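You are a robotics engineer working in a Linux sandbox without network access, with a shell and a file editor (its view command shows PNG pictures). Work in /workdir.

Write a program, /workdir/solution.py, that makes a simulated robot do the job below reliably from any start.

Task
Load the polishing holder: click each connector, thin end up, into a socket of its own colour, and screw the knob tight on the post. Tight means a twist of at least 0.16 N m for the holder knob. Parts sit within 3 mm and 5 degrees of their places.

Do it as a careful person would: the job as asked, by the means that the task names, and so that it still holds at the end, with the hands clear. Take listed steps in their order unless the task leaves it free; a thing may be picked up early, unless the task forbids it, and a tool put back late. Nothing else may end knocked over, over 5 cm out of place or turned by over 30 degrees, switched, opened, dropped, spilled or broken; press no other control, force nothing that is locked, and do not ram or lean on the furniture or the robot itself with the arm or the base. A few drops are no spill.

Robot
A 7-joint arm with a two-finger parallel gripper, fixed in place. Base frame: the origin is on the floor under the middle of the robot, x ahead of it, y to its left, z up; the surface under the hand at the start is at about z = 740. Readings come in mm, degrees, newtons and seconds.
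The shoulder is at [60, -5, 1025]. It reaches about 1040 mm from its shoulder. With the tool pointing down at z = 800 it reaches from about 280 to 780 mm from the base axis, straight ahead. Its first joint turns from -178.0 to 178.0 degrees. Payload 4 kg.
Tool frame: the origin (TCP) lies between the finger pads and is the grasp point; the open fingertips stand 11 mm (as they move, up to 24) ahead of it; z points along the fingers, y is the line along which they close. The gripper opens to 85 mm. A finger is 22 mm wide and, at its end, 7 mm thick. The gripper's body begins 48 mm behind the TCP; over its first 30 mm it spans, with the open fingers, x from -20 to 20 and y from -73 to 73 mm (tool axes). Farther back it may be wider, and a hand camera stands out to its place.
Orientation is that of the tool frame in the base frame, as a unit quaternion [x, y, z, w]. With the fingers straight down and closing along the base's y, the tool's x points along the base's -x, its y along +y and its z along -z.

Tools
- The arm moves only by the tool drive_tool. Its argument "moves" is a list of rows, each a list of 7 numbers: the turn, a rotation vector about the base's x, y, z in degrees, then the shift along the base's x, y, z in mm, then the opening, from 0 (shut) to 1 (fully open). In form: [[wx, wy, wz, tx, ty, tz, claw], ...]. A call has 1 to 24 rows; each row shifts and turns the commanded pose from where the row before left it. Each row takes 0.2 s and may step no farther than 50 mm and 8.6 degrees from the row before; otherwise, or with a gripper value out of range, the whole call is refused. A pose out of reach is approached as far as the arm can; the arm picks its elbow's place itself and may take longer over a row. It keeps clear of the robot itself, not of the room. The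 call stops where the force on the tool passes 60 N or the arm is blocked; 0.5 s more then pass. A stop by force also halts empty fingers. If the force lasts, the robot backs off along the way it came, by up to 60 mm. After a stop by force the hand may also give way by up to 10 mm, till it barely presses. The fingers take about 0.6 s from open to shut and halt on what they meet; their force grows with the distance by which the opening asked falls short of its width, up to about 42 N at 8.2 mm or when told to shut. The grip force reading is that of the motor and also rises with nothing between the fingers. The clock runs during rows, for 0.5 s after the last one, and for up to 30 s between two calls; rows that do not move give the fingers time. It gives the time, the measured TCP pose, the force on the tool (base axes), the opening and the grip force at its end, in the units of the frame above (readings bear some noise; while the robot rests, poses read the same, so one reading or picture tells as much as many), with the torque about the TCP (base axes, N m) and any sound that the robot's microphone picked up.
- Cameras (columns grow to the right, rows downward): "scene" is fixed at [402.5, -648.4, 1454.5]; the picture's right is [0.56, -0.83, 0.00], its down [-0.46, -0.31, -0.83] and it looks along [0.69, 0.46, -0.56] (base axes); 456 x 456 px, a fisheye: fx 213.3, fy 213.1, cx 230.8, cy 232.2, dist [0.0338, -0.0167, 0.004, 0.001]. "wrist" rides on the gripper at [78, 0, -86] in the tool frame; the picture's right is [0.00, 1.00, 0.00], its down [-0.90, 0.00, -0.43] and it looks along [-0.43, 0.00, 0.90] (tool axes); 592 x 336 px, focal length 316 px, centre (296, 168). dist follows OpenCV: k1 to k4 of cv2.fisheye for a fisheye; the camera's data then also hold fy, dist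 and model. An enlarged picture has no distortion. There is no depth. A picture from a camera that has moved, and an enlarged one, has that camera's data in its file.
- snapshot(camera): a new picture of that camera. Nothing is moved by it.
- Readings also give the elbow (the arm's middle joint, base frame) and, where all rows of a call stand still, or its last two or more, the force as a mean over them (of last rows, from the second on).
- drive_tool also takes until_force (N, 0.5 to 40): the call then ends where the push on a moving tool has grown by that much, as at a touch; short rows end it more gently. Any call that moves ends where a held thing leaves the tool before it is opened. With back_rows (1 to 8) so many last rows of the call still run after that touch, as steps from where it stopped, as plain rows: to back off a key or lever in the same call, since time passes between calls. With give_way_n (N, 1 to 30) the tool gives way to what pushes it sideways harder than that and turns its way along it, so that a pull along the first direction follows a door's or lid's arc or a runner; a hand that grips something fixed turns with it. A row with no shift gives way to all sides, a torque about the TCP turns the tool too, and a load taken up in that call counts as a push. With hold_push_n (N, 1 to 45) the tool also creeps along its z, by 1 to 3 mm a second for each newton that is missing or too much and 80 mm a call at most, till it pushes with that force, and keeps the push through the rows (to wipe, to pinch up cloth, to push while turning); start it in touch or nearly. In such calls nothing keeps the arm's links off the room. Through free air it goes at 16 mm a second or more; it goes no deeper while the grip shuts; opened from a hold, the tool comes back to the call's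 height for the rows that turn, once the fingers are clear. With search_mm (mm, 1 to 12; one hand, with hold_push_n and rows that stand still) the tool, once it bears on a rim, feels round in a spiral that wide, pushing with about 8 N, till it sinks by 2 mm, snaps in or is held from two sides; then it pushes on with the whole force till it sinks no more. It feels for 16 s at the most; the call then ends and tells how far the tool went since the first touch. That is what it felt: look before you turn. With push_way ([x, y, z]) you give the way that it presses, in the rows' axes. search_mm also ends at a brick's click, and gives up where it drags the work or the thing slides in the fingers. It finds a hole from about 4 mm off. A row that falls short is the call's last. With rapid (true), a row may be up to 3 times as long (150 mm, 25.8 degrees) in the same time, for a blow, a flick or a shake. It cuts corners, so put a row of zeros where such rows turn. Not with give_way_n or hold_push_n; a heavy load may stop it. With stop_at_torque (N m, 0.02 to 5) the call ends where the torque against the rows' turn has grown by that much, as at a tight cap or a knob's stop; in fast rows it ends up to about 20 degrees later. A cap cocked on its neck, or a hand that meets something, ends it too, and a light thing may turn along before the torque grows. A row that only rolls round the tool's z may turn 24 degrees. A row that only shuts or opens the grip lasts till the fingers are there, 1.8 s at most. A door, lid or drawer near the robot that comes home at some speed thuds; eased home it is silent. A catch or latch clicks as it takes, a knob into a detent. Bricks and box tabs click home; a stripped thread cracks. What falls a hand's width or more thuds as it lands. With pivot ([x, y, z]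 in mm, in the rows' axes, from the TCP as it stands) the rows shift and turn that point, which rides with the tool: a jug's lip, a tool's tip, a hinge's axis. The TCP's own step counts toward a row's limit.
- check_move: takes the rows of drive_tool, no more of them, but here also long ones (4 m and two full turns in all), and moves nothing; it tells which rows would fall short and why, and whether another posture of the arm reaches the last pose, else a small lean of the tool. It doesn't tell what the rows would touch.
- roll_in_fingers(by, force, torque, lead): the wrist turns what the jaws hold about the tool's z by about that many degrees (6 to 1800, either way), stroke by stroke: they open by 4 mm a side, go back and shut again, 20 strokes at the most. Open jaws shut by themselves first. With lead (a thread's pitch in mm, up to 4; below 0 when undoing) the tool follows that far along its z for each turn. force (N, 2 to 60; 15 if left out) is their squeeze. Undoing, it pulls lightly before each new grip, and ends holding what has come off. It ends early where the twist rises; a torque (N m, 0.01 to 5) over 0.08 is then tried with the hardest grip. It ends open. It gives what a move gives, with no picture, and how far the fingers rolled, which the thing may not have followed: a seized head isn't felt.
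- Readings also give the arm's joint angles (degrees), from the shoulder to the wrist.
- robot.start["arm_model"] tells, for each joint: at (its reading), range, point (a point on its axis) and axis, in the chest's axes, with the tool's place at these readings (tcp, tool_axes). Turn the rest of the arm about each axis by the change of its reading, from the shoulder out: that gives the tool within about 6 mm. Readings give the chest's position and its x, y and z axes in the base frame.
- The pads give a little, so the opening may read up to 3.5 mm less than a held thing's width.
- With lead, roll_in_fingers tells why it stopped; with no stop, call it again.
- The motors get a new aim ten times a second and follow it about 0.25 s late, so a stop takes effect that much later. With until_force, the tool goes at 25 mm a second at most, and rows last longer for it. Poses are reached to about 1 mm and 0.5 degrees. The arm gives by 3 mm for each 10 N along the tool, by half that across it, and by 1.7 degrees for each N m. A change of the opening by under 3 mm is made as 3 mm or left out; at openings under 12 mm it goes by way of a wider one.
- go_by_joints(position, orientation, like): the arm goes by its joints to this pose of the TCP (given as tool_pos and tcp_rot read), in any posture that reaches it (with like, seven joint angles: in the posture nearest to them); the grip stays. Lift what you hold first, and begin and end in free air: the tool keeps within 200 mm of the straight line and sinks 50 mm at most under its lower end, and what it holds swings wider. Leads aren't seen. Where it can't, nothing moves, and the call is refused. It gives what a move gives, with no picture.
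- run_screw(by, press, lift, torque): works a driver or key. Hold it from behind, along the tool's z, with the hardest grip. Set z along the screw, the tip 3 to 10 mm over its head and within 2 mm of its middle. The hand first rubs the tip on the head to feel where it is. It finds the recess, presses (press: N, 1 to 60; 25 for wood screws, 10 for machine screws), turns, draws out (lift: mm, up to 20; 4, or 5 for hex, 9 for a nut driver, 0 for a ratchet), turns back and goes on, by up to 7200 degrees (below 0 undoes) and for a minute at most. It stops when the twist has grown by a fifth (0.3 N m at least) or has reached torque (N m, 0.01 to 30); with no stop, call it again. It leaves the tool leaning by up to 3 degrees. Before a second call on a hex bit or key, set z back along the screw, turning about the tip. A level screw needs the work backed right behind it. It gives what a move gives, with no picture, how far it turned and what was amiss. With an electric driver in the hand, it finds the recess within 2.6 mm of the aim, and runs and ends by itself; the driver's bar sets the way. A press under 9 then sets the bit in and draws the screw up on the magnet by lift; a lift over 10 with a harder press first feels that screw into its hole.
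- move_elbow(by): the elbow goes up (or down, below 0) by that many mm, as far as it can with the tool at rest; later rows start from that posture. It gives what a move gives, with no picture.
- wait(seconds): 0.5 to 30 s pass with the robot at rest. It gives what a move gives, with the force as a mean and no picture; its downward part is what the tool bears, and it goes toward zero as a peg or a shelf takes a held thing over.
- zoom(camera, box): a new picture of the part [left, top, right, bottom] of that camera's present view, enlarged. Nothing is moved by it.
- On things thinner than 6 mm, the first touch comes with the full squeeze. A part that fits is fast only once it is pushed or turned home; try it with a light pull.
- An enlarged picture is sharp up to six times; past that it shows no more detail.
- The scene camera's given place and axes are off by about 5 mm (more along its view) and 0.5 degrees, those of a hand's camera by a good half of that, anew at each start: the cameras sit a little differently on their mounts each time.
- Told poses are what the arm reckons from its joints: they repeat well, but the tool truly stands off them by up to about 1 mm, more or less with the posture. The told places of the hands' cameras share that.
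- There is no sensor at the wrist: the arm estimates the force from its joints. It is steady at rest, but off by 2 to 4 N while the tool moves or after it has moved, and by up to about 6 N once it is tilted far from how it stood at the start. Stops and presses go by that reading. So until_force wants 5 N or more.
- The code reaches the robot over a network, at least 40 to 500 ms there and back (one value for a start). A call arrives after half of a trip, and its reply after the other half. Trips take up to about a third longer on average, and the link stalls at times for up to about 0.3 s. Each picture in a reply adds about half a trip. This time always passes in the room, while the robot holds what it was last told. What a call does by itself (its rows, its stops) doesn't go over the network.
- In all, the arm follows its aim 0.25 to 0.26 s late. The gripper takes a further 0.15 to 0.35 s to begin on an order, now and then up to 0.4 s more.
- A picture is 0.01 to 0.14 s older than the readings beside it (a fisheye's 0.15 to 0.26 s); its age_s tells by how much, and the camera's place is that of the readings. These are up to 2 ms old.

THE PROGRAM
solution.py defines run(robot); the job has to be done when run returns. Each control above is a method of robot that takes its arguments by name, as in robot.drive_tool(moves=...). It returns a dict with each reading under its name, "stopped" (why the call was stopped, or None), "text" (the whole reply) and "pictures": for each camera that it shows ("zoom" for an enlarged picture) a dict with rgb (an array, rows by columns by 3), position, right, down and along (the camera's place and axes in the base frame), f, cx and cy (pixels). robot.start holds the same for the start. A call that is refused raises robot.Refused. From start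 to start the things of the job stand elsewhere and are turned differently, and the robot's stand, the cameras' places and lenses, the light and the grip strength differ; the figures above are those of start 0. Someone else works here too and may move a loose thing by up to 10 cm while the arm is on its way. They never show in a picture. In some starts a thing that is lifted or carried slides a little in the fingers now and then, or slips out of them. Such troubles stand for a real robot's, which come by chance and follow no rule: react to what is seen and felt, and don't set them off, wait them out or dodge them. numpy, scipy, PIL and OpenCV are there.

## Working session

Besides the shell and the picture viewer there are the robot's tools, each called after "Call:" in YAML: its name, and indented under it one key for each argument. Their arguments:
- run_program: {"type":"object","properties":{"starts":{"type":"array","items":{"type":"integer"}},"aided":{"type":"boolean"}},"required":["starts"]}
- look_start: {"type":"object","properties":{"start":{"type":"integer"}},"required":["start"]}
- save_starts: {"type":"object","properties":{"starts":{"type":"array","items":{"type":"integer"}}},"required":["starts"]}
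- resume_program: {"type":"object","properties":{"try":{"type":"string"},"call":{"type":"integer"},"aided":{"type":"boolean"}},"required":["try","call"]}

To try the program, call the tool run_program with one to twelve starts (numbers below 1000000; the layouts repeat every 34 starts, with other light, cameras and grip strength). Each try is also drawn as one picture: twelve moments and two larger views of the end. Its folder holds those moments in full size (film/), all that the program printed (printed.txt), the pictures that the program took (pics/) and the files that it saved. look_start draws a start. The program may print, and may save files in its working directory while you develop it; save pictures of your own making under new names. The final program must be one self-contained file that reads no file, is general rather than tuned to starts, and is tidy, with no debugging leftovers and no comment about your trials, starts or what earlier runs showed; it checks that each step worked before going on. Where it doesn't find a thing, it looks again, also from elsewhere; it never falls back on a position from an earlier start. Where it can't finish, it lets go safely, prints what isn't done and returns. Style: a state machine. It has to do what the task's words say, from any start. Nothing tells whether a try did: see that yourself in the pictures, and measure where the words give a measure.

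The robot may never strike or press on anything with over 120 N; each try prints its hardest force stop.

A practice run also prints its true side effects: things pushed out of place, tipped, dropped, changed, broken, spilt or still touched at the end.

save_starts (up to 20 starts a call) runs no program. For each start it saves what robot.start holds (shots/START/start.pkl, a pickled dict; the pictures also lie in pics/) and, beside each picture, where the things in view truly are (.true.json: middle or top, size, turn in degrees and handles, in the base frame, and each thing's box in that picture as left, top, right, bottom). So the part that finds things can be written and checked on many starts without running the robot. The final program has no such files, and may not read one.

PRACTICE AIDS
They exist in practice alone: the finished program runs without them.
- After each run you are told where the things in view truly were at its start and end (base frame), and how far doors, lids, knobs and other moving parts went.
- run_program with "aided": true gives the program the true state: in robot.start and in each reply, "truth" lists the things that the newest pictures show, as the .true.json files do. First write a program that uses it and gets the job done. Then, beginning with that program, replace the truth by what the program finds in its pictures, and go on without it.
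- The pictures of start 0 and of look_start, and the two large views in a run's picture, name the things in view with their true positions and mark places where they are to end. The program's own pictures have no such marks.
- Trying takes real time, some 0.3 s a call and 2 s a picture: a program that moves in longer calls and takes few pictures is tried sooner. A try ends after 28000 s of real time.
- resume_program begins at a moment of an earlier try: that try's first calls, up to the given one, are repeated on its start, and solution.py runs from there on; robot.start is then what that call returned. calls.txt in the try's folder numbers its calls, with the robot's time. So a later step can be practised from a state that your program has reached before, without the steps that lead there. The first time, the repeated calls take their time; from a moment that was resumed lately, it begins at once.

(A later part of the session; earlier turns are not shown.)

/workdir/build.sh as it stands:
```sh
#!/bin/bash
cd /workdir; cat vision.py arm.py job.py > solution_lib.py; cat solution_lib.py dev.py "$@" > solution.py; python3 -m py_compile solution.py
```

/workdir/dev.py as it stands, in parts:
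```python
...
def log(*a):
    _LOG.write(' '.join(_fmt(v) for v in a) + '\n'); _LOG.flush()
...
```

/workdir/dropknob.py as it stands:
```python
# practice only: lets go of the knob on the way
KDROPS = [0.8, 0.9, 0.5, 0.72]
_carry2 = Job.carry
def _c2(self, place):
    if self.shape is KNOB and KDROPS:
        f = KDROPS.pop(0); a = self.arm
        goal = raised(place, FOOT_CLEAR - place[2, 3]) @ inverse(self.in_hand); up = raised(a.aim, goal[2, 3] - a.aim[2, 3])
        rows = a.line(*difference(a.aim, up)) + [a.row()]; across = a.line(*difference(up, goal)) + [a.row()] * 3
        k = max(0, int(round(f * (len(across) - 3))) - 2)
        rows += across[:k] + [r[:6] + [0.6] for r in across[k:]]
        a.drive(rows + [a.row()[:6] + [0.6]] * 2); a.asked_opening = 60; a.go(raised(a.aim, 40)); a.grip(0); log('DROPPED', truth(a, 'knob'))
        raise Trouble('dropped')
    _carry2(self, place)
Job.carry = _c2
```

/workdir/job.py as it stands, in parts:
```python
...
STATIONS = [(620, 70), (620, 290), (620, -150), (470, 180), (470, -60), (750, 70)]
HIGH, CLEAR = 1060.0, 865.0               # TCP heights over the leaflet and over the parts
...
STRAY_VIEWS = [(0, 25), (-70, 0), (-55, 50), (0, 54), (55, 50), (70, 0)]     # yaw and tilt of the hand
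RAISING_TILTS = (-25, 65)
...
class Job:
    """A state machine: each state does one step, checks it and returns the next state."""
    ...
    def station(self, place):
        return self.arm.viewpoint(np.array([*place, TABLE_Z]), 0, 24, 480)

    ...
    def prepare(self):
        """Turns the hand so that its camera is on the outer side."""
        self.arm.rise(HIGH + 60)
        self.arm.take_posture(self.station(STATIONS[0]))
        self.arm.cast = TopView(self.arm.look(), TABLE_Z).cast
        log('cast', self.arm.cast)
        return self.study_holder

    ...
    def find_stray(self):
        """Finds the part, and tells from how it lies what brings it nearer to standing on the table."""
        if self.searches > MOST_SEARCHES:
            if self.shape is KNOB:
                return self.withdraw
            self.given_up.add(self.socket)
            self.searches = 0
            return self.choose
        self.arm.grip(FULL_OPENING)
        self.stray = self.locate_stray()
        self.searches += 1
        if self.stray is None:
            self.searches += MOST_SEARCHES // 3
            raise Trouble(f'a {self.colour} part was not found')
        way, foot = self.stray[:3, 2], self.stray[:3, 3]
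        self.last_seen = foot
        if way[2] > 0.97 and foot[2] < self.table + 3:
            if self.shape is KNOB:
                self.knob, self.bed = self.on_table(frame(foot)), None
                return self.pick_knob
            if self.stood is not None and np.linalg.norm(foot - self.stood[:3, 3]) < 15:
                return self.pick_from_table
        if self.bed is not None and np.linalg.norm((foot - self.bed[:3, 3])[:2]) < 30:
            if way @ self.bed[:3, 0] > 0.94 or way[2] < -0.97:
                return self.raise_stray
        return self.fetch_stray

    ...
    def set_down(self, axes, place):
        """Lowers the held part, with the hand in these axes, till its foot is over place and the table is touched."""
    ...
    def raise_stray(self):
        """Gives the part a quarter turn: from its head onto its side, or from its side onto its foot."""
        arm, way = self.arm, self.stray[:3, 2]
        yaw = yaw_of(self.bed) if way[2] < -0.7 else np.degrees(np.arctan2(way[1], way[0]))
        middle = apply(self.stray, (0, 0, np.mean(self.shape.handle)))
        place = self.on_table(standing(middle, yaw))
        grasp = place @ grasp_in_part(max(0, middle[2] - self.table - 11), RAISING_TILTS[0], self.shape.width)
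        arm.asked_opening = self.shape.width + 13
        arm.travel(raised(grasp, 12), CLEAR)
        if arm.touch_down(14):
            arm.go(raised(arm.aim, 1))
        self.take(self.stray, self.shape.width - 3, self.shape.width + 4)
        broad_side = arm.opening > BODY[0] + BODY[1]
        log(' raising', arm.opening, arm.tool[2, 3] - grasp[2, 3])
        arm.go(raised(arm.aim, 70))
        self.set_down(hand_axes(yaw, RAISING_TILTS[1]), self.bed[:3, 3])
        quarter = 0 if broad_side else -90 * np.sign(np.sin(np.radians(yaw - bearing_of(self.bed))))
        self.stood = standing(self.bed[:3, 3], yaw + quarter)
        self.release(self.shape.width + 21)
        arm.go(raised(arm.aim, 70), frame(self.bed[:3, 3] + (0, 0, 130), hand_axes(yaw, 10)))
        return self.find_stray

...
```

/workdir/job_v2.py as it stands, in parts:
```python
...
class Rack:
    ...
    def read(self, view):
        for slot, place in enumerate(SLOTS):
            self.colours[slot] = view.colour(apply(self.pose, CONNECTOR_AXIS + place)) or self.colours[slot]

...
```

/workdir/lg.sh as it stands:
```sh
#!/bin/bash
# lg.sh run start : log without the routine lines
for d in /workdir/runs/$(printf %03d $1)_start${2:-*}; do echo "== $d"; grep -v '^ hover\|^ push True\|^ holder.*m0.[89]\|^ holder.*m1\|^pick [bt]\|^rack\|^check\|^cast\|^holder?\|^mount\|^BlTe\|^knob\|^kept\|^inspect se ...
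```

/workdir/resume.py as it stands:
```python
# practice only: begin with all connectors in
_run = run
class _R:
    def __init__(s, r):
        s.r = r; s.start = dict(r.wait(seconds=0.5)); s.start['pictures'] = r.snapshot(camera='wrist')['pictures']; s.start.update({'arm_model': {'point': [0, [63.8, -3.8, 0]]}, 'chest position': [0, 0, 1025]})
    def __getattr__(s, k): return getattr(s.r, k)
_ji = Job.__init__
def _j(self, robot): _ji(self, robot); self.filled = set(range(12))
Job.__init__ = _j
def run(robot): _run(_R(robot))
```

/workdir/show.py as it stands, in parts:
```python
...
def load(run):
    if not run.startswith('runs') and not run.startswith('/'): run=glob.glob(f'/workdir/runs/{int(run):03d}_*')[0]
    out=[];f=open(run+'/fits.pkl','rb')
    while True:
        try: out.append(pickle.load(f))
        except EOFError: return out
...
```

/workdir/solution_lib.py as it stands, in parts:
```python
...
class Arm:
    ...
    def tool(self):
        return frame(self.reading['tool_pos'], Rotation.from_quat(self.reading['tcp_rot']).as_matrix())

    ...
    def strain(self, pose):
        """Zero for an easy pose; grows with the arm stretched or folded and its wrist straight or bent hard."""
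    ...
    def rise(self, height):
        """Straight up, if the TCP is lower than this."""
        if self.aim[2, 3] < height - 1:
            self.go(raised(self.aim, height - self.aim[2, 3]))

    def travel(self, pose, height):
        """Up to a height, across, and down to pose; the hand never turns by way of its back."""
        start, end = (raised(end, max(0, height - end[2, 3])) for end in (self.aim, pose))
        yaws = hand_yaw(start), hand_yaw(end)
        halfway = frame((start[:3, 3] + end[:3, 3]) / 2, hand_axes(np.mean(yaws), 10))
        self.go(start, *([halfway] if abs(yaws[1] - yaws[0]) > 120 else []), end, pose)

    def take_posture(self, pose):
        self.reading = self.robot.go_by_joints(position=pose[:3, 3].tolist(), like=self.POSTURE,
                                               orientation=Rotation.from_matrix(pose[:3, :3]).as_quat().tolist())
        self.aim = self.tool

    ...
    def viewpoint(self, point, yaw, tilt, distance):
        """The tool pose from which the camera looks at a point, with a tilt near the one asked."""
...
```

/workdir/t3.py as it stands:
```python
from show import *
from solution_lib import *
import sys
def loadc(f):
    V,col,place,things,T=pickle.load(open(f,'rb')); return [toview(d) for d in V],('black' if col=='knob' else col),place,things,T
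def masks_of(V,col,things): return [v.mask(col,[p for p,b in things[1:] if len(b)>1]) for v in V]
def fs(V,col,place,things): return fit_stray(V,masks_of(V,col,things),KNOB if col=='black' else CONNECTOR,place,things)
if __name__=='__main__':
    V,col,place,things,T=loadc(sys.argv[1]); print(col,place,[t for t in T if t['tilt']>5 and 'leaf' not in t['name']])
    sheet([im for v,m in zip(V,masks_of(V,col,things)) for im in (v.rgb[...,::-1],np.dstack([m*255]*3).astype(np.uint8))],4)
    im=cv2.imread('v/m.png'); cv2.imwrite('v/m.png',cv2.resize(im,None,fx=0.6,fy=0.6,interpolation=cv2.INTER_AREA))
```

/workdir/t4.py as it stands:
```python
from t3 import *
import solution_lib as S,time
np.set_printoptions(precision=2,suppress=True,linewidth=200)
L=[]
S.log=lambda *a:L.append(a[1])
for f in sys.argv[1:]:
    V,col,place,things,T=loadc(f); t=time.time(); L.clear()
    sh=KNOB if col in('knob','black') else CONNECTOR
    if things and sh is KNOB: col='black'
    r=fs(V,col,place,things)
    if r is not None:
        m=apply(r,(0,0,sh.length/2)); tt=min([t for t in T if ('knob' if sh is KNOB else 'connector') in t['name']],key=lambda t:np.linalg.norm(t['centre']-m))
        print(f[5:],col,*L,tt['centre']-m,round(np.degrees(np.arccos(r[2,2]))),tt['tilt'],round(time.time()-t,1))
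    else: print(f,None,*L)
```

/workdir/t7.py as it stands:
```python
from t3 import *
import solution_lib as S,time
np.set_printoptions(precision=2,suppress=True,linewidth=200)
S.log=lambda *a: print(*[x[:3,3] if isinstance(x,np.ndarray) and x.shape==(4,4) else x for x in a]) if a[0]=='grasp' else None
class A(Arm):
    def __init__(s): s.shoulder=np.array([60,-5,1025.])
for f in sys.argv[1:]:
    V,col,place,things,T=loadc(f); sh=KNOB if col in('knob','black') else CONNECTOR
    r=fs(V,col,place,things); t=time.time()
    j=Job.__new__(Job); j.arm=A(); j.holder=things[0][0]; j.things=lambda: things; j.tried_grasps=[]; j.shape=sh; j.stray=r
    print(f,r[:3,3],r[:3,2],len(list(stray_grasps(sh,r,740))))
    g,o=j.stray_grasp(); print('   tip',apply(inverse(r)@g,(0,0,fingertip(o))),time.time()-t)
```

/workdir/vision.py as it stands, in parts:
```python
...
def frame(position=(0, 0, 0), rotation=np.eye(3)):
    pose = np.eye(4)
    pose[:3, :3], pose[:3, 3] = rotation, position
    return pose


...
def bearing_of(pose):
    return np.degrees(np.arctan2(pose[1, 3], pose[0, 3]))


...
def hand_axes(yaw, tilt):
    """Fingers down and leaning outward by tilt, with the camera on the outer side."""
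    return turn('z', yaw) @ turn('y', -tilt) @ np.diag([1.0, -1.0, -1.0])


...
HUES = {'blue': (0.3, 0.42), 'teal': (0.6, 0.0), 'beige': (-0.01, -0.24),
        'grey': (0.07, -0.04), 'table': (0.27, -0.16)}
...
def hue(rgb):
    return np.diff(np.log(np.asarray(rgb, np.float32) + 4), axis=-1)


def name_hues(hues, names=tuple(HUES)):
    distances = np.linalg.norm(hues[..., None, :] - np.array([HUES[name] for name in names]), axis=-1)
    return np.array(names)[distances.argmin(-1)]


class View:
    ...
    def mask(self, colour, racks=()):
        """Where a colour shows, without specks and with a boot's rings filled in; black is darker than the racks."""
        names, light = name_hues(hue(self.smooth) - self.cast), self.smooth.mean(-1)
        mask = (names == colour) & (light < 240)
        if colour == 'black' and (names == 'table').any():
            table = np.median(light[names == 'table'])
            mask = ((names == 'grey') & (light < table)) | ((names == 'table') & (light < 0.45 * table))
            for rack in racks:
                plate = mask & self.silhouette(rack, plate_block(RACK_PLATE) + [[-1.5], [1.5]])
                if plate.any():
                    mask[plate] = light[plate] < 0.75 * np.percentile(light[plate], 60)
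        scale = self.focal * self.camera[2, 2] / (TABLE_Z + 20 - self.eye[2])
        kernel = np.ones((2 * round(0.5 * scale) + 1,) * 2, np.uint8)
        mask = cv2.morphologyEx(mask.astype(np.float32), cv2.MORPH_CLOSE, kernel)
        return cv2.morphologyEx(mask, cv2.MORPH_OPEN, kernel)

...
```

View /workdir/v/m.png

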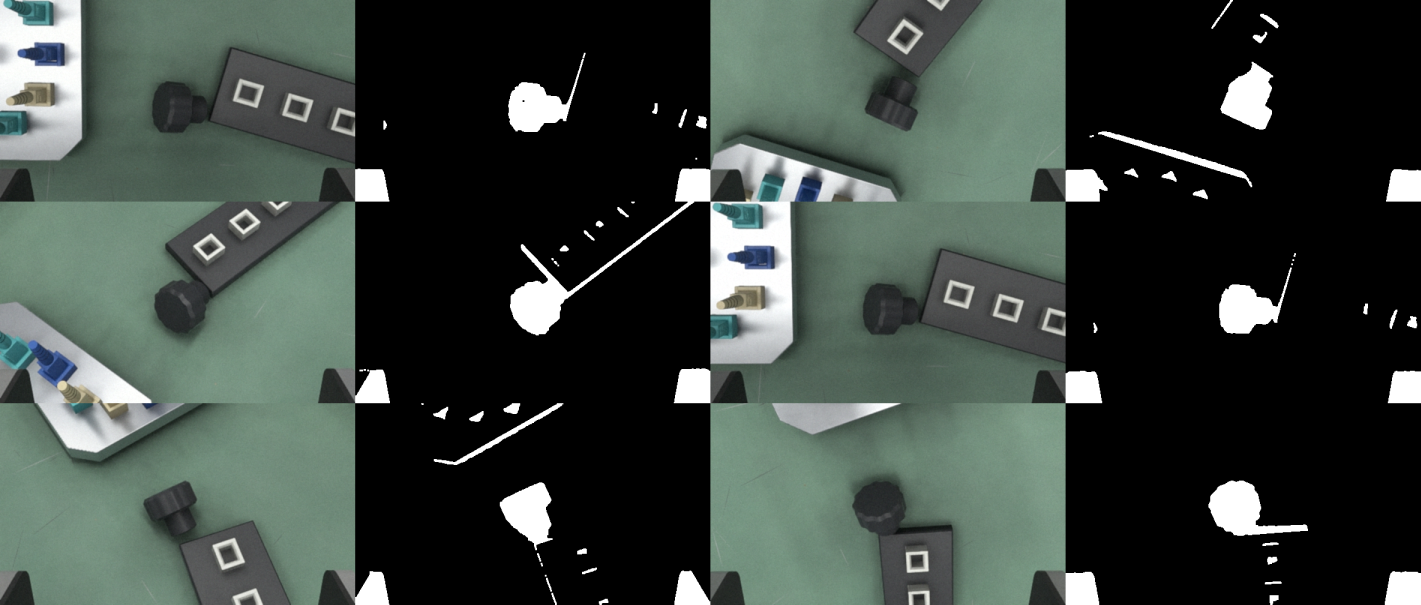

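```bash
cd /workdir && python3 - <<'EOF'
s=open('vision.py').read()
s=s.replace("names, light = name_hues(hue(self.smooth) - self.cast), self.smooth.mean(-1)\n        mask = (names == colour)","hues, light = hue(self.smooth) - self.cast, self.smooth.mean(-1)\n        names = name_hues(hues)\n        mask = (names == colour)")
s=s.replace("mask = ((names == 'grey') & (light < table)) | ((names == 'table') & (light < 0.45 * table))","greyish = np.linalg.norm(hues - HUES['grey'], axis=-1) < 0.17\n            mask = ((names == 'grey') & (light < table)) | (greyish & (light < 0.45 * table))")
open('vision.py','w').write(s)
EOF
./build.sh resume.py dropknob.py; python3 t4.py runs/021_start20/carve{2,3,11,17,5}.pkl runs/020_start20/carve1.pkl; python3 t3.py runs/021_start20/carve2.pkl; python3 t7.py runs/021_start20/carve2.pkl
```

```text
021_start20/carve2.pkl black [0.91 0.89 0.33 0.33 0.32] 0.89 [-0.81 -0.37  0.34] 67 65 1.8
021_start20/carve3.pkl black [0.71 0.69 0.68 0.17 0.16] 0.72 [-0.8  -0.26 -0.03] 64 65 1.8
021_start20/carve11.pkl black [0.85 0.84 0.34 0.34 0.33] 0.85 [-0.84 -0.17 -0.46] 66 65 1.8
021_start20/carve17.pkl black [0.89 0.88 0.33 0.31 0.3 ] 0.9 [-0.68 -0.07  0.04] 67 65 1.8
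021_start20/carve5.pkl black [0.69 0.66 0.65 0.19 0.17] 0.7 [-0.69 -0.34 -0.7 ] 62 65 1.9
020_start20/carve1.pkl black [0.91 0.91 0.91 0.91 0.9 ] 0.91 [-0.86 -0.98 -0.07] 0 1 2.8
black [537.28070175  -4.07017544 752.        ] [{'name': 'holder knob', 'centre': [532.0, -7.0, 754.0], 'size': [32.0, 32.0, 28.0], 'yaw': -172.0, 'tilt': 65, 'foot_top_z': [728.0, 780.0]}]
runs/021_start20/carve2.pkl [531.17 -19.37 748.09] [0.12 0.91 0.4 ] 3686
grasp 3.8113306715472612 [533.28  -2.99 770.44] [ 0.  0. -1.] 40 5.0
   tip [ 2.77  5.79 15.22] 0.7384474277496338
```

View /workdir/v/m.png

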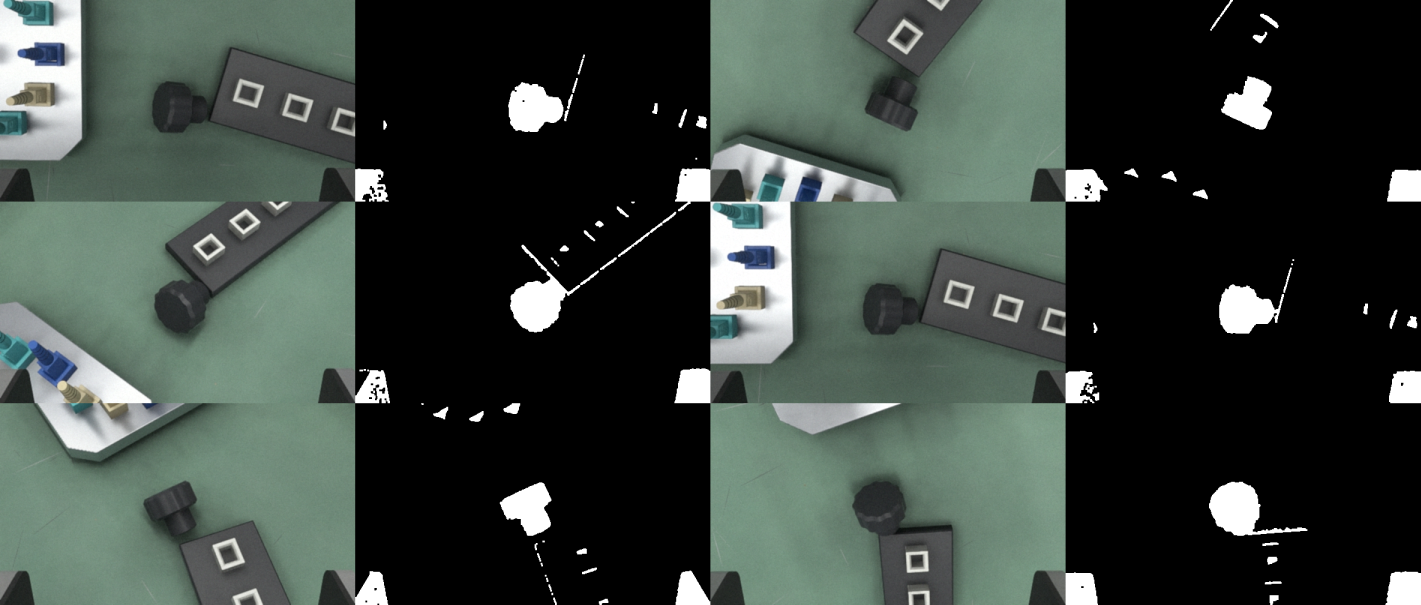

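```bash
cd /workdir && python3 - <<'EOF'
s=open('job.py').read()
s=s.replace("if way @ self.bed[:3, 0] > 0.94 or way[2] < -0.97:","if way @ self.bed[:3, 0] > max(0.8, 3 * abs(way @ self.bed[:3, 1])) or way[2] < -0.97:")
s=s.replace('''"""Gives the part a quarter turn: from its head onto its side, or from its side onto its foot."""''','''"""Turns the part by a quarter at most: from its head onto its side, or from its side onto its foot."""''')
s=s.replace("self.set_down(hand_axes(yaw, RAISING_TILTS[1]), self.bed[:3, 3])","slant = np.degrees(np.arcsin(way[2])) if way[2] > 0.2 else 0\n        self.set_down(hand_axes(yaw, RAISING_TILTS[1] - slant), self.bed[:3, 3])")
open('job.py','w').write(s)
EOF
./build.sh resume.py dropknob.py
```

```text
(no output)
```

Call:
resume_program:
  try: "runs/018_start20"
  call: 252
  aided: true

```text
start 20: the program ran to its end; ended at 1144 s after 403 calls; force stops 0; side effects: none; picture: runs/022_start20/film.png
truly, at the start (base frame, mm): polishing holder middle [567.0, 119.0, 772.0], turned -91.0 degrees; blue connector middle [568.0, 260.0, 772.0], turned -87.0 degrees; beige connector middle [535.0, -81.0, 772.0], turned -107.0 degrees; teal connector middle [562.0, 388.0, 772.0], turned -87.0 degrees; beige connector middle [564.0, 356.0, 772.0], turned -87.0 degrees; teal connector middle [570.0, 228.0, 772.0], turned -87.0 degrees; blue connector middle [498.0, -203.0, 772.0], turned -107.0 degrees; beige connector middle [565.0, 324.0, 772.0], turned -87.0 degrees; teal connector middle [526.0, -111.0, 772.0], turned -107.0 degrees; blue connector middle [567.0, 292.0, 772.0], turned -87.0 degrees; teal connector middle [544.0, -50.0, 772.0], turned -107.0 degrees; holder knob middle [612.0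, -112.0, 754.0], turned -21.0 degrees; connector rack middle [566.0, 308.0, 748.0], turned -87.0 degrees
truly, at the end (base frame, mm): polishing holder middle [567.0, 119.0, 772.0], turned -91.0 degrees; beige connector middle [526.0, 145.0, 783.0], turned -91.0 degrees; blue connector middle [519.0, 120.0, 783.0], turned -91.0 degrees; beige connector middle [591.0, 160.0, 783.0], turned -91.0 degrees; blue connector middle [566.0, 71.0, 783.0], turned -91.0 degrees; teal connector middle [543.0, 161.0, 783.0], turned -91.0 degrees; blue connector middle [568.0, 167.0, 783.0], turned -91.0 degrees; beige connector middle [542.0, 78.0, 783.0], turned -91.0 degrees; holder knob middle [389.0, 159.0, 754.0], turned 35.0 degrees; connector rack middle [563.0, 307.0, 748.0], turned -87.0 degrees; connector rack middle [519.0, -126.0, 748.0], turned -106.0 degrees; leaflet middle [795.0, 99.0, 873.0], turned -91.0 degrees
set_knob: dropped
fetch_stray: the fingers did not get the part
find_stray: a pose is out of reach
find_stray: a pose is out of reach
find_stray: a pose is out of reach
find_stray: a pose is out of reach
find_stray: a pose is out of reach
find_stray: a pose is out of reach
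find_stray: a pose is out of reach
find_stray: a pose is out of reach
find_stray: a pose is out of reach
find_stray: a pose is out of reach
find_stray: a pose is out of reach
find_stray: a pose is out of reach
find_stray: a pose is out of reach
withdraw: a pose is out of reach
Not done: the knob is not screwed tight.
```

```bash
cd /workdir && ./lg.sh 22 | grep -v merits | cut -c1-220
```

```text
== /workdir/runs/022_start20
DROPPED [([581.0, 54.0, 772.0], 38.0, 0)]
TROUBLE set_knob dropped 487.4 [566, 115, 902] [-17, 38, -39, 89, 16, 52, 48] 0.0
strays? [581.5   49.63 752.  ]
stray fit 0.77
carved 6 (array([582.14,  55.49, 757.61]), array([-0.02,  0.02,  1.  ]), 'true [-0.89 -1.78  0.4 ] tilt 0')
bed 10588 (390.0 160.0 740.0 y90.0) 0.0
grasp 6.211464112627437 (578.9 55.9 790.3 y-93.8) [ 0.  0. -1.] 40 2.3066701290321703
 down 39.10703690134255
TROUBLE fetch_stray the fingers did not get the part 592.1 [579, 56, 830] [-19, 50, -45, 86, 39, 59, 49] 0.0
strays? [541.59  64.08 752.  ] [579.38  56.15 752.  ]
stray fit 0.74
carved 6 (array([581.72,  55.82, 758.01]), array([0.02, 0.  , 1.  ]), 'true [-0.96 -1.83 -0.01] tilt 0')
grasp 4.3351430187547395 (582.1 55.8 794.2 y-87.9) [ 0.  0. -1.] 40 2.2986833712273755
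 down -0.49621947018101764
 set down -0.1910850968415616 31.6 [56, 40, 44, 122, 130, -36, -67] [218, 228, 1339]
strays? [389.33 160.47 752.  ]
TROUBLE find_stray a pose is out of reach 694.9 [401, 129, 900] [65, 84, 126, 117, 112, -117, -175] 85.2
strays? [389.53 160.2  752.  ]
TROUBLE find_stray a pose is out of reach 732.2 [401, 129, 900] [65, 84, 126, 117, 112, -117, -175] 85.2
strays? [388.88 159.87 752.  ]
TROUBLE find_stray a pose is out of reach 769.2 [401, 128, 900] [65, 84, 126, 117, 112, -117, -175] 85.2
strays? [389.17 159.73 752.  ]
TROUBLE find_stray a pose is out of reach 806.5 [401, 128, 900] [64, 84, 126, 116, 113, -117, -175] 85.2
strays? [389.58 160.01 752.  ]
TROUBLE find_stray a pose is out of reach 843.9 [402, 130, 900] [65, 84, 126, 117, 112, -117, -175] 85.2
strays? [389.26 160.01 752.  ]
TROUBLE find_stray a pose is out of reach 880.8 [401, 129, 900] [65, 84, 126, 117, 112, -117, -175] 85.2
strays? [389.27 159.9  752.  ]
TROUBLE find_stray a pose is out of reach 918.1 [401, 129, 900] [65, 84, 126, 116, 112, -117, -175] 85.2
strays? [389.58 159.69 752.  ]
TROUBLE find_stray a pose is out of reach 955.4 [401, 128, 900] [65, 84, 126, 117, 112, -117, -175] 85.2
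strays? [389.85 160.4  752.  ]
TROUBLE find_stray a pose is out of reach 992.5 [401, 129, 899] [65, 84, 126, 117, 112, -117, -175] 85.2
strays? [389.51 159.88 752.  ]
TROUBLE find_stray a pose is out of reach 1029.8 [401, 129, 900] [65, 84, 126, 117, 112, -117, -175] 85.2
strays? [389.5  159.78 752.  ]
TROUBLE find_stray a pose is out of reach 1066.9 [401, 128, 900] [64, 84, 126, 117, 112, -117, -175] 85.2
strays? [389.65 159.92 752.  ]
TROUBLE find_stray a pose is out of reach 1104.7 [401, 129, 900] [64, 84, 126, 117, 112, -117, -175] 85.2
strays? [389.4  159.83 752.  ]
TROUBLE find_stray a pose is out of reach 1142.5 [401, 129, 900] [65, 84, 126, 117, 112, -117, -175] 85.2
TROUBLE withdraw a pose is out of reach 1144.3 [400, 127, 938] [65, 79, 128, 113, 116, -117, -175] 85.2
END 12 False 1144.3
```

```bash
cd /workdir && sed -n 1,5p runs/022_start20/calls.txt | cut -c1-200; awk '{print $1,$2,$3,$4,$5}' runs/022_start20/calls.txt | sed -n 30,115p | tr '\n' ';' | cut -c1-3000; python3 - <<'EOF'
import pickle
s=pickle.load(open('/workdir/shots/0/start.pkl','rb'))
print(s['arm_model'])
EOF
grep -h '^pick [bt]' runs/018_start*/log.txt | sed 's/.*n[0-9]*\] \[//; s/\].*//' | awk -F, '{if($3<a)a=$3; if($3>b)b=$3; if($5<c)c=$5; if($5>d)d=$5; if(e==""||$6<e)e=$6; if($6>f)f=$6} END{print a,b,c,d,e,f}'
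```

```text
1 1.4 s drive_tool
2 9.4 s go_by_joints
3 9.5 s snapshot
4 12.0 s drive_tool
5 12.1 s snapshot
30 63.0 s drive_tool ;31 63.4 s zoom ;32 64.8 s drive_tool ;33 67.9 s drive_tool ;34 68.1 s zoom ;35 69.5 s drive_tool ;36 71.1 s drive_tool ;37 72.4 s drive_tool ;38 73.7 s drive_tool ;39 75.0 s drive_tool ;40 76.3 s drive_tool ;41 77.5 s drive_tool ;42 78.8 s drive_tool ;43 80.2 s drive_tool ;44 81.8 s drive_tool ;45 83.5 s drive_tool ;46 86.0 s drive_tool ;47 86.3 s zoom ;48 89.3 s drive_tool ;49 91.0 s drive_tool ;50 93.7 s drive_tool ;51 93.9 s zoom ;52 95.3 s drive_tool ;53 98.3 s drive_tool ;54 98.5 s zoom ;55 100.0 s drive_tool ;56 101.7 s drive_tool ;57 103.0 s drive_tool ;58 104.2 s drive_tool ;59 105.5 s drive_tool ;60 106.8 s drive_tool ;61 108.1 s drive_tool ;62 109.4 s drive_tool ;63 110.9 s drive_tool ;64 112.6 s drive_tool ;65 115.5 s drive_tool ;66 115.7 s zoom ;67 118.7 s drive_tool ;68 120.4 s drive_tool ;69 123.7 s drive_tool ;70 123.9 s zoom ;71 125.3 s drive_tool ;72 128.3 s drive_tool ;73 128.5 s zoom ;74 130.1 s drive_tool ;75 131.9 s drive_tool ;76 133.2 s drive_tool ;77 134.5 s drive_tool ;78 135.8 s drive_tool ;79 137.1 s drive_tool ;80 138.3 s drive_tool ;81 139.7 s drive_tool ;82 141.3 s drive_tool ;83 143.1 s drive_tool ;84 146.2 s drive_tool ;85 146.4 s zoom ;86 149.4 s drive_tool ;87 151.1 s drive_tool ;88 154.2 s drive_tool ;89 154.4 s zoom ;90 155.8 s drive_tool ;91 158.9 s drive_tool ;92 159.1 s zoom ;93 160.5 s drive_tool ;94 162.2 s drive_tool ;95 163.6 s drive_tool ;96 164.8 s drive_tool ;97 166.2 s drive_tool ;98 167.5 s drive_tool ;99 168.7 s drive_tool ;100 170.4 s drive_tool ;101 172.2 s drive_tool ;102 175.3 s drive_tool ;103 175.5 s zoom ;104 178.5 s drive_tool ;105 180.2 s drive_tool ;106 183.7 s drive_tool ;107 183.8 s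 zoom ;108 185.3 s drive_tool ;109 188.3 s drive_tool ;110 188.5 s zoom ;111 189.9 s drive_tool ;112 191.7 s drive_tool ;113 193.0 s drive_tool ;114 194.3 s drive_tool ;115 195.6 s drive_tool ;
{'at': [-1.17, 13.95, 36.31, 84.79, -8.26, 83.91, -142.44], 'range': [[-175.0, 175.0], [-126.0, 126.0], [-175.0, 175.0], [2.0, 145.0], [-175.0, 175.0], [-117.0, 117.0], [-175.0, 175.0]], 'point': [[60.0, 0.0, -128.4], [59.9, -5.4, 0.0], [110.5, -12.8, 204.2], [165.0, -8.8, 407.4], [333.1, -130.0, 384.6], [416.7, -194.0, 373.4], [416.9, -194.0, 205.9]], 'axis': [[0.0, 0.0, 1.0], [0.0204, 0.9998, 0.0], [-0.2411, 0.0049, -0.9705], [0.591, 0.7939, -0.1428], [-0.7885, 0.6059, 0.1054], [0.6093, 0.7929, 0.0], [-0.0006, 0.0004, 1.0]], 'slides': [False, False, False, False, False, False, False], 'tcp': [417.0, -194.0, 63.9], 'tool_axes': [[-1.0, -0.0003, -0.0006], [-0.0003, 1.0, -0.0004], [0.0006, -0.0004, -1.0]]}
 -71  32  -24  68  23  76
```

```bash
cd /workdir && cat > exp5.py <<'EOF'
def run(robot):
    job = Job(robot); arm = job.arm
    job.prepare()
    def J(tag): log(tag, arm.reading['joint angles'], arm.reading['elbow'], arm.reading['clock'], np.round(arm.tool[:3,3]-arm.aim[:3,3],1))
    def up():
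        arm.reading = robot.move_elbow(by=600); J('   elbow up'); log('    ', arm.reading['text'][:150].replace('\n',' | '))
    for mode in (0, 1):
      for place in [(390,160),(560,100),(450,-200),(640,-100),(520,380)]:
        place = np.array([*place, 800.]); b = bearing_of(frame(place)); log('place', place, mode)
        for yaw, tilt in STRAY_VIEWS:
            p = arm.viewpoint(place, b+yaw, tilt, 260)
            if arm.strain(p) >= 30: log('  skip', yaw, tilt); continue
            try:
                arm.travel(p, 920); J(f'  {yaw} {tilt}')
            except Trouble as t:
                J(f'  {yaw} {tilt} FAIL {t}')
            if mode:
                try: up()
                except robot.Refused as r: log('refused', r)
        if not mode:
            try: up()
            except robot.Refused as r: log('refused', r)
        arm.rise(HIGH); arm.take_posture(job.station(STATIONS[0]))
EOF
./build.sh exp5.py
```

```text
(no output)
```

Call:
run_program:
  starts: [20]

```text
start 20: the program ran to its end; ended at 297 s after 118 calls; force stops 0; side effects: none; picture: runs/023_start20/film.png
truly, at the start (base frame, mm): polishing holder middle [567.0, 119.0, 772.0], turned -91.0 degrees; blue connector middle [568.0, 260.0, 772.0], turned -87.0 degrees; beige connector middle [535.0, -81.0, 772.0], turned -107.0 degrees; teal connector middle [562.0, 388.0, 772.0], turned -87.0 degrees; beige connector middle [564.0, 356.0, 772.0], turned -87.0 degrees; teal connector middle [570.0, 228.0, 772.0], turned -87.0 degrees; blue connector middle [498.0, -203.0, 772.0], turned -107.0 degrees; beige connector middle [565.0, 324.0, 772.0], turned -87.0 degrees; teal connector middle [526.0, -111.0, 772.0], turned -107.0 degrees; blue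 connector middle [567.0, 292.0, 772.0], turned -87.0 degrees; teal connector middle [544.0, -50.0, 772.0], turned -107.0 degrees; holder knob middle [612.0, -112.0, 754.0], turned -21.0 degrees; connector rack middle [566.0, 308.0, 748.0], turned -87.0 degrees
truly, at the end (base frame, mm): polishing holder middle [567.0, 119.0, 772.0], turned -91.0 degrees; blue connector middle [568.0, 260.0, 772.0], turned -87.0 degrees; beige connector middle [535.0, -81.0, 772.0], turned -107.0 degrees; teal connector middle [562.0, 388.0, 772.0], turned -87.0 degrees; beige connector middle [564.0, 356.0, 772.0], turned -87.0 degrees; teal connector middle [570.0, 228.0, 772.0], turned -87.0 degrees; blue connector middle [498.0, -203.0, 772.0], turned -107.0 degrees; beige connector middle [565.0, 324.0, 772.0], turned -87.0 degrees; teal connector middle [526.0, -111.0, 772.0], turned -107.0 degrees; blue connector middle [567.0, 292.0, 772.0], turned -87.0 degrees; beige connector middle [507.0, -173.0, 772.0], turned -107.0 degrees; teal connector middle [544.0, -50.0, 772.0], turned -107.0 degrees; holder knob middle [612.0, -112.0, 754.0], turned -21.0 degrees; leaflet middle [795.0, 99.0, 873.0], turned -91.0 degrees; connector rack middle [521.0, -127.0, 748.0], turned -107.0 degrees; connector rack middle [566.0, 308.0, 748.0], turned -87.0 degrees
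```

```bash
cd /workdir && cut -c1-150 runs/023_start20/log.txt | awk '!/^     /|| n++<2'
```

```text
cast [-0.07  0.04]
place [390. 160. 800.] 0
  0 25 [19, 0, -8, 132, 4, 26, -9] [56, -7, 1445] 13.2 [-0.3  0.1 -0.2]
  -70 0 [20, 16, 0, 107, 0, 56, -68] [171, 35, 1429] 16.9 [ 0.2 -0.2 -0.1]
  -55 50 [92, 27, 15, 124, 46, 59, -146] [58, 196, 1397] 20.4 [-0.  -0.1 -0. ]
  0 54 [63, -2, 34, 133, 8, 27, -13] [60, -14, 1445] 25.0 [-0.2  0.1  0.4]
  55 50 [95, -58, 96, 132, 15, 33, 73] [106, -354, 1248] 29.1 [-0.3  0.1  0.1]
  70 0 [160, -28, 112, 108, 30, 63, 32] [251, -51, 1396] 32.4 [ 0.3 -0.1  0.1]
refused 600 is not a number from -400 to 400
place [560. 100. 800.] 0
  0 25 [9, 15, -2, 113, 2, 26, -3] [171, 12, 1429] 44.2 [-0.2 -0.4 -0.1]
  -70 0 [17, 33, 15, 79, -9, 67, -60] [284, 63, 1375] 47.9 [-0.2 -0.1  0.1]
  -55 50 [78, 39, 40, 109, 38, 45, -118] [122, 261, 1347] 51.2 [ 0.1  0.  -0.3]
  0 54 [-2, 15, -17, 116, 15, 23, -16] [169, -11, 1431] 55.3 [ 0.2  0.  -0.4]
  55 50 [-71, 65, -80, 109, 25, 36, 60] [170, -364, 1205] 58.9 [-0.2  0.2  0.1]
  70 0 [-13, 44, -54, 77, 36, 76, 38] [341, -73, 1329] 62.2 [-0.5  0.2 -0. ]
refused 600 is not a number from -400 to 400
place [ 450. -200.  800.] 0
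  0 25 [-17, 6, 13, 125, -9, 24, 14] [108, -20, 1441] 71.2 [-0.2 -0.4 -0.1]
  -70 0 [-9, 26, 31, 94, -15, 63, -48] [247, -39, 1398] 74.9 [ 0.2 -0.2 -0.2]
  -55 50 [60, 38, 58, 124, 31, 35, -115] [200, 226, 1350] 78.3 [-0.3 -0.2  0.3]
  0 54 [-18, 6, 11, 125, -9, 24, 13] [107, -20, 1442] 82.9 [ 0.2  0.2 -0.2]
  55 50 [-92, 33, -26, 116, -45, 53, 134] [45, -231, 1376] 87.4 [ 0.3  0.1 -0.1]
  70 0 [-25, 24, -3, 94, 1, 61, 67] [215, -79, 1408] 90.7 [-0.3  0.   0. ]
refused 600 is not a number from -400 to 400
place [ 640. -100.  800.] 0
  0 25 [-8, 24, 2, 100, -3, 31, 3] [230, -29, 1409] 100.7 [-0.3  0.4  0. ]
  -70 0 [-3, 45, 21, 58, -15, 78, -56] [358, -22, 1320] 104.4 [-0.3  0.4 -0.4]
  -55 50 [55, 47, 51, 99, 22, 39, -98] [247, 254, 1303] 107.7 [ 0.1 -0.2 -0.2]
  0 54 [-24, 23, -19, 105, 19, 24, -16] [209, -74, 1410] 111.5 [ 0.2  0.4 -0.1]
  55 50 [-81, 69, -79, 94, 28, 43, 58] [108, -389, 1179] 115.0 [ 0.  -0.  -0.2]
  70 0 [-27, 53, -54, 57, 41, 85, 44] [356, -159, 1278] 118.3 [-0.3  0.   0.2]
refused 600 is not a number from -400 to 400
place [520. 380. 800.] 0
  0 25 [33, 26, -10, 97, 12, 33, -15] [217, 95, 1403] 127.7 [-0.3 -0.4 -0.1]
  -70 0 [38, 45, 6, 56, -4, 78, -67] [295, 182, 1321] 131.4 [-0.1  0.1 -0.2]
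  -55 50 [91, 44, 30, 92, 38, 51, -113] [59, 297, 1323] 134.7 [-0.1  0.   0.5]
  0 54 [21, 25, -26, 103, 31, 28, -32] [228, 61, 1405] 138.4 [-0.1 -0.3  0.1]
  55 50 [-33, 70, -82, 98, 36, 39, 47] [385, -224, 1169] 141.9 [ 0.1 -0.1 -0.1]
  70 0 [22, 56, -58, 53, 45, 88, 40] [386, 123, 1261] 145.2 [-0.1  0.2  0.2]
refused 600 is not a number from -400 to 400
place [390. 160. 800.] 1
  0 25 [16, 0, -11, 132, 3, 26, -8] [55, -6, 1445] 154.2 [-0.1  0.4  0.2]
refused 600 is not a number from -400 to 400
  -70 0 [18, 16, -2, 107, 0, 56, -69] [171, 31, 1428] 158.1 [-0.3  0.4  0.2]
refused 600 is not a number from -400 to 400
  -55 50 [92, 27, 16, 124, 46, 59, -145] [56, 197, 1397] 161.7 [ 0.2  0.1 -0.2]
refused 600 is not a number from -400 to 400
  0 54 [64, -2, 35, 133, 7, 27, -12] [59, -14, 1444] 166.5 [-0.1  0.4  0.1]
refused 600 is not a number from -400 to 400
  55 50 [95, -59, 96, 133, 16, 33, 72] [105, -355, 1246] 170.8 [ 0.3  0.1 -0.1]
refused 600 is not a number from -400 to 400
  70 0 [160, -28, 112, 108, 30, 63, 32] [252, -51, 1396] 174.3 [-0.1 -0.1  0.2]
refused 600 is not a number from -400 to 400
place [560. 100. 800.] 1
  0 25 [10, 15, -1, 113, 3, 27, -4] [172, 15, 1430] 186.1 [-0.1  0.1  0.1]
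refused 600 is not a number from -400 to 400
  -70 0 [16, 33, 15, 78, -9, 68, -60] [288, 63, 1372] 190.0 [ 0.  -0.  -0.2]
refused 600 is not a number from -400 to 400
  -55 50 [77, 38, 39, 109, 39, 45, -119] [125, 258, 1350] 193.4 [-0.1 -0.   0.3]
refused 600 is not a number from -400 to 400
  0 54 [-4, 15, -20, 115, 16, 24, -17] [171, -15, 1430] 197.8 [-0.   0.3 -0.2]
refused 600 is not a number from -400 to 400
  55 50 [-71, 65, -80, 109, 25, 36, 59] [169, -363, 1204] 201.6 [-0.2 -0.1 -0.2]
refused 600 is not a number from -400 to 400
  70 0 [-13, 44, -55, 77, 36, 76, 37] [342, -74, 1328] 205.1 [ 0.1 -0.1  0.5]
refused 600 is not a number from -400 to 400
place [ 450. -200.  800.] 1
  0 25 [-17, 6, 13, 125, -9, 24, 13] [107, -20, 1441] 214.0 [0.2 0.2 0.1]
refused 600 is not a number from -400 to 400
  -70 0 [-9, 26, 32, 94, -15, 63, -48] [246, -37, 1400] 217.9 [ 0.   0.2 -0. ]
refused 600 is not a number from -400 to 400
  -55 50 [60, 39, 58, 124, 31, 34, -115] [199, 231, 1348] 221.4 [ 0.4  0.4 -0. ]
refused 600 is not a number from -400 to 400
  0 54 [-17, 6, 12, 125, -9, 24, 14] [106, -21, 1442] 226.3 [0.  0.3 0.3]
refused 600 is not a number from -400 to 400
  55 50 [-92, 33, -26, 116, -45, 53, 134] [44, -232, 1376] 231.1 [ 0.4  0.3 -0. ]
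refused 600 is not a number from -400 to 400
  70 0 [-25, 24, -3, 94, 1, 61, 68] [214, -79, 1408] 234.5 [ 0.1 -0.3  0. ]
refused 600 is not a number from -400 to 400
place [ 640. -100.  800.] 1
  0 25 [-8, 24, 3, 100, -3, 31, 4] [231, -30, 1407] 244.3 [-0.3 -0.  -0.6]
refused 600 is not a number from -400 to 400
  -70 0 [-3, 45, 22, 58, -15, 78, -56] [358, -22, 1320] 248.5 [-0.3  0.2 -0.2]
refused 600 is not a number from -400 to 400
  -55 50 [55, 48, 52, 99, 21, 38, -97] [246, 255, 1301] 252.0 [-0.2  0.  -0.1]
refused 600 is not a number from -400 to 400
  0 54 [-24, 23, -19, 105, 19, 24, -15] [209, -72, 1410] 255.9 [0.1 0.  0. ]
refused 600 is not a number from -400 to 400
  55 50 [-81, 69, -79, 94, 28, 43, 58] [108, -389, 1174] 259.6 [ 0.1  0.1 -0.1]
refused 600 is not a number from -400 to 400
  70 0 [-27, 54, -54, 57, 41, 85, 44] [356, -161, 1277] 263.1 [0.1 0.1 0.1]
refused 600 is not a number from -400 to 400
place [520. 380. 800.] 1
  0 25 [32, 26, -11, 97, 12, 32, -15] [217, 94, 1404] 272.4 [ 0.1 -0.  -0.3]
refused 600 is not a number from -400 to 400
  -70 0 [38, 45, 5, 56, -4, 78, -68] [296, 184, 1320] 276.3 [0.  0.4 0. ]
refused 600 is not a number from -400 to 400
  -55 50 [91, 44, 30, 92, 38, 51, -113] [60, 296, 1324] 279.8 [-0.1 -0.3 -0.3]
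refused 600 is not a number from -400 to 400
  0 54 [22, 25, -25, 104, 31, 27, -32] [226, 62, 1405] 283.7 [-0.2 -0.1  0. ]
refused 600 is not a number from -400 to 400
  55 50 [-32, 70, -82, 98, 36, 39, 48] [385, -224, 1170] 287.4 [0.3 0.1 0.2]
refused 600 is not a number from -400 to 400
  70 0 [22, 56, -58, 53, 45, 88, 40] [385, 126, 1259] 290.9 [ 0.1  0.1 -0.2]
refused 600 is not a number from -400 to 400
```

```bash
cd /workdir && sed -i 's/by=600/by=400/; s/for mode in (0, 1)/for mode in (1,)/; s/,(450,-200),(640,-100),(520,380)/,(640,-100)/' exp5.py && ./build.sh exp5.py
```

```text
(no output)
```

Call:
run_program:
  starts: [20]

```text
start 20: the program ran to its end; ended at 126 s after 45 calls; force stops 0; side effects: none; picture: runs/024_start20/film.png
truly, at the start (base frame, mm): polishing holder middle [567.0, 119.0, 772.0], turned -91.0 degrees; blue connector middle [568.0, 260.0, 772.0], turned -87.0 degrees; beige connector middle [535.0, -81.0, 772.0], turned -107.0 degrees; teal connector middle [562.0, 388.0, 772.0], turned -87.0 degrees; beige connector middle [564.0, 356.0, 772.0], turned -87.0 degrees; teal connector middle [570.0, 228.0, 772.0], turned -87.0 degrees; blue connector middle [498.0, -203.0, 772.0], turned -107.0 degrees; beige connector middle [565.0, 324.0, 772.0], turned -87.0 degrees; teal connector middle [526.0, -111.0, 772.0], turned -107.0 degrees; blue connector middle [567.0, 292.0, 772.0], turned -87.0 degrees; teal connector middle [544.0, -50.0, 772.0], turned -107.0 degrees; holder knob middle [612.0, -112.0, 754.0], turned -21.0 degrees; connector rack middle [566.0, 308.0, 748.0], turned -87.0 degrees
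truly, at the end (base frame, mm): polishing holder middle [567.0, 119.0, 772.0], turned -91.0 degrees; blue connector middle [568.0, 260.0, 772.0], turned -87.0 degrees; beige connector middle [535.0, -81.0, 772.0], turned -107.0 degrees; teal connector middle [562.0, 388.0, 772.0], turned -87.0 degrees; beige connector middle [564.0, 356.0, 772.0], turned -87.0 degrees; teal connector middle [570.0, 228.0, 772.0], turned -87.0 degrees; blue connector middle [498.0, -203.0, 772.0], turned -107.0 degrees; beige connector middle [565.0, 324.0, 772.0], turned -87.0 degrees; teal connector middle [526.0, -111.0, 772.0], turned -107.0 degrees; blue connector middle [567.0, 292.0, 772.0], turned -87.0 degrees; beige connector middle [507.0, -173.0, 772.0], turned -107.0 degrees; teal connector middle [544.0, -50.0, 772.0], turned -107.0 degrees; holder knob middle [612.0, -112.0, 754.0], turned -21.0 degrees; leaflet middle [795.0, 99.0, 873.0], turned -91.0 degrees; connector rack middle [521.0, -127.0, 748.0], turned -107.0 degrees; connector rack middle [566.0, 308.0, 748.0], turned -87.0 degrees
```

```bash
cd /workdir && cut -c1-190 runs/024_start20/log.txt | awk '!/^     /|| n++<2'
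```

```text
cast [-0.07  0.04]
place [390. 160. 800.] 1
  0 25 [17, 0, -9, 132, 3, 26, -8] [56, -7, 1445] 13.2 [-0.4 -0.4 -0.1]
   elbow up [17, 0, -9, 132, 3, 26, -8] [56, -7, 1445] 14.2 [-0.5 -0.4 -0.2]
     clock: 14.2 | tool_pos: [368.3, 151.4, 950.0] | tcp_rot: [0.964, 0.188, 0.186, -0.039] | ft_force: [-0.5, 0.3, -1.8] | wrist_torque: [0.07, -0.19, -0.19] | grip
  -70 0 [19, 15, -1, 107, 0, 56, -68] [171, 33, 1429] 17.9 [-0.2 -0.  -0.2]
   elbow up [19, 15, -1, 107, 0, 56, -68] [171, 33, 1429] 19.0 [-0.2  0.1 -0.2]
     clock: 19.0 | tool_pos: [413.9, 134.1, 947.6] | tcp_rot: [0.914, -0.406, -0.001, -0.004] | ft_force: [-2.9, 0.5, 0.7] | wrist_torque: [-0.06, -0.3, 0.0] | grip_
  -55 50 [92, 27, 15, 124, 46, 59, -146] [56, 197, 1396] 22.4 [0.1 0.5 0.2]
   elbow up [92, 27, 15, 124, 46, 59, -146] [56, 197, 1396] 23.4 [0.1 0.5 0.3]
  0 54 [64, -2, 35, 133, 8, 26, -12] [60, -14, 1444] 28.0 [-0.1  0.  -0.2]
   elbow up [64, -2, 35, 133, 8, 26, -12] [60, -14, 1444] 29.0 [ 0.   0.1 -0.2]
  55 50 [95, -59, 95, 133, 16, 33, 72] [106, -355, 1244] 33.0 [0.2 0.2 0.2]
   elbow up [122, -26, 152, 132, -46, 52, 146] [176, -147, 1402] 37.0 [0.6 0.3 0. ]
  70 0 [176, -19, 139, 107, 14, 58, 49] [197, 7, 1423] 40.7 [-0.2  0.   0.1]
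   elbow up [176, -19, 139, 107, 14, 58, 49] [197, 7, 1423] 41.6 [-0.3  0.  -0. ]
place [560. 100. 800.] 1
  0 25 [9, 15, -2, 113, 1, 27, -2] [171, 12, 1430] 53.5 [-0.5 -0.3  0.3]
   elbow up [9, 15, -2, 113, 1, 27, -2] [171, 12, 1430] 54.5 [-0.5 -0.3  0.4]
  -70 0 [17, 33, 16, 79, -9, 68, -59] [284, 63, 1373] 58.2 [ 0.1  0.4 -0. ]
   elbow up [17, 33, 16, 79, -9, 68, -59] [284, 63, 1373] 59.2 [ 0.2  0.4 -0. ]
  -55 50 [77, 38, 39, 109, 38, 45, -118] [124, 257, 1350] 62.5 [ 0.  -0.   0.3]
   elbow up [66, 35, 23, 109, 49, 52, -128] [162, 223, 1367] 64.0 [0.  0.1 0.6]
  0 54 [-11, 16, -28, 115, 23, 25, -23] [175, -28, 1428] 68.1 [ 0.2 -0.2  0. ]
   elbow up [-11, 16, -28, 115, 23, 25, -23] [175, -28, 1428] 69.1 [ 0.2 -0.2  0.2]
  55 50 [-72, 69, -84, 109, 33, 38, 52] [169, -376, 1178] 72.7 [-0.5 -0.2  0.1]
   elbow up [-39, 34, -15, 111, -55, 53, 133] [238, -156, 1372] 77.1 [-0.2  0.3 -0.1]
  70 0 [16, 33, 3, 78, -1, 68, 66] [285, 62, 1374] 80.3 [-0.2 -0.1  0.1]
   elbow up [16, 33, 3, 78, -1, 68, 66] [285, 62, 1374] 81.3 [-0.2 -0.1 -0. ]
place [ 640. -100.  800.] 1
  0 25 [-7, 24, 4, 99, -4, 32, 5] [232, -28, 1407] 90.9 [ 0.3 -0.1 -0.1]
   elbow up [-7, 24, 4, 99, -4, 32, 5] [232, -28, 1407] 92.0 [ 0.3 -0.1  0.1]
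  -70 0 [-2, 45, 23, 58, -16, 79, -56] [360, -20, 1318] 95.6 [0.3 0.4 0.3]
   elbow up [-10, 44, 6, 57, -4, 78, -63] [351, -56, 1323] 97.1 [0.3 0.  0.3]
  -55 50 [45, 42, 34, 99, 39, 44, -112] [264, 199, 1333] 100.4 [0.2 0.  0. ]
   elbow up [33, 39, 14, 98, 53, 53, -123] [285, 141, 1350] 102.0 [ 0.6 -0.2  0.3]
  0 54 [-38, 27, -40, 105, 40, 29, -34] [205, -126, 1398] 105.8 [ 0.2 -0.4  0.2]
   elbow up [-15, 22, -6, 105, 6, 24, -4] [212, -46, 1414] 108.0 [ 0.3 -0.1  0.3]
  55 50 [-80, 63, -71, 94, 13, 40, 70] [116, -370, 1218] 111.6 [0.3 0.1 0.3]
   elbow up [-52, 40, -13, 96, -52, 55, 123] [222, -220, 1344] 115.1 [0.3 0.1 0. ]
  70 0 [-2, 44, 8, 58, -5, 77, 71] [353, -20, 1326] 118.4 [0.1 0.  0.2]
   elbow up [-2, 44, 8, 58, -5, 77, 71] [353, -20, 1326] 119.4 [0.1 0.  0.1]
```

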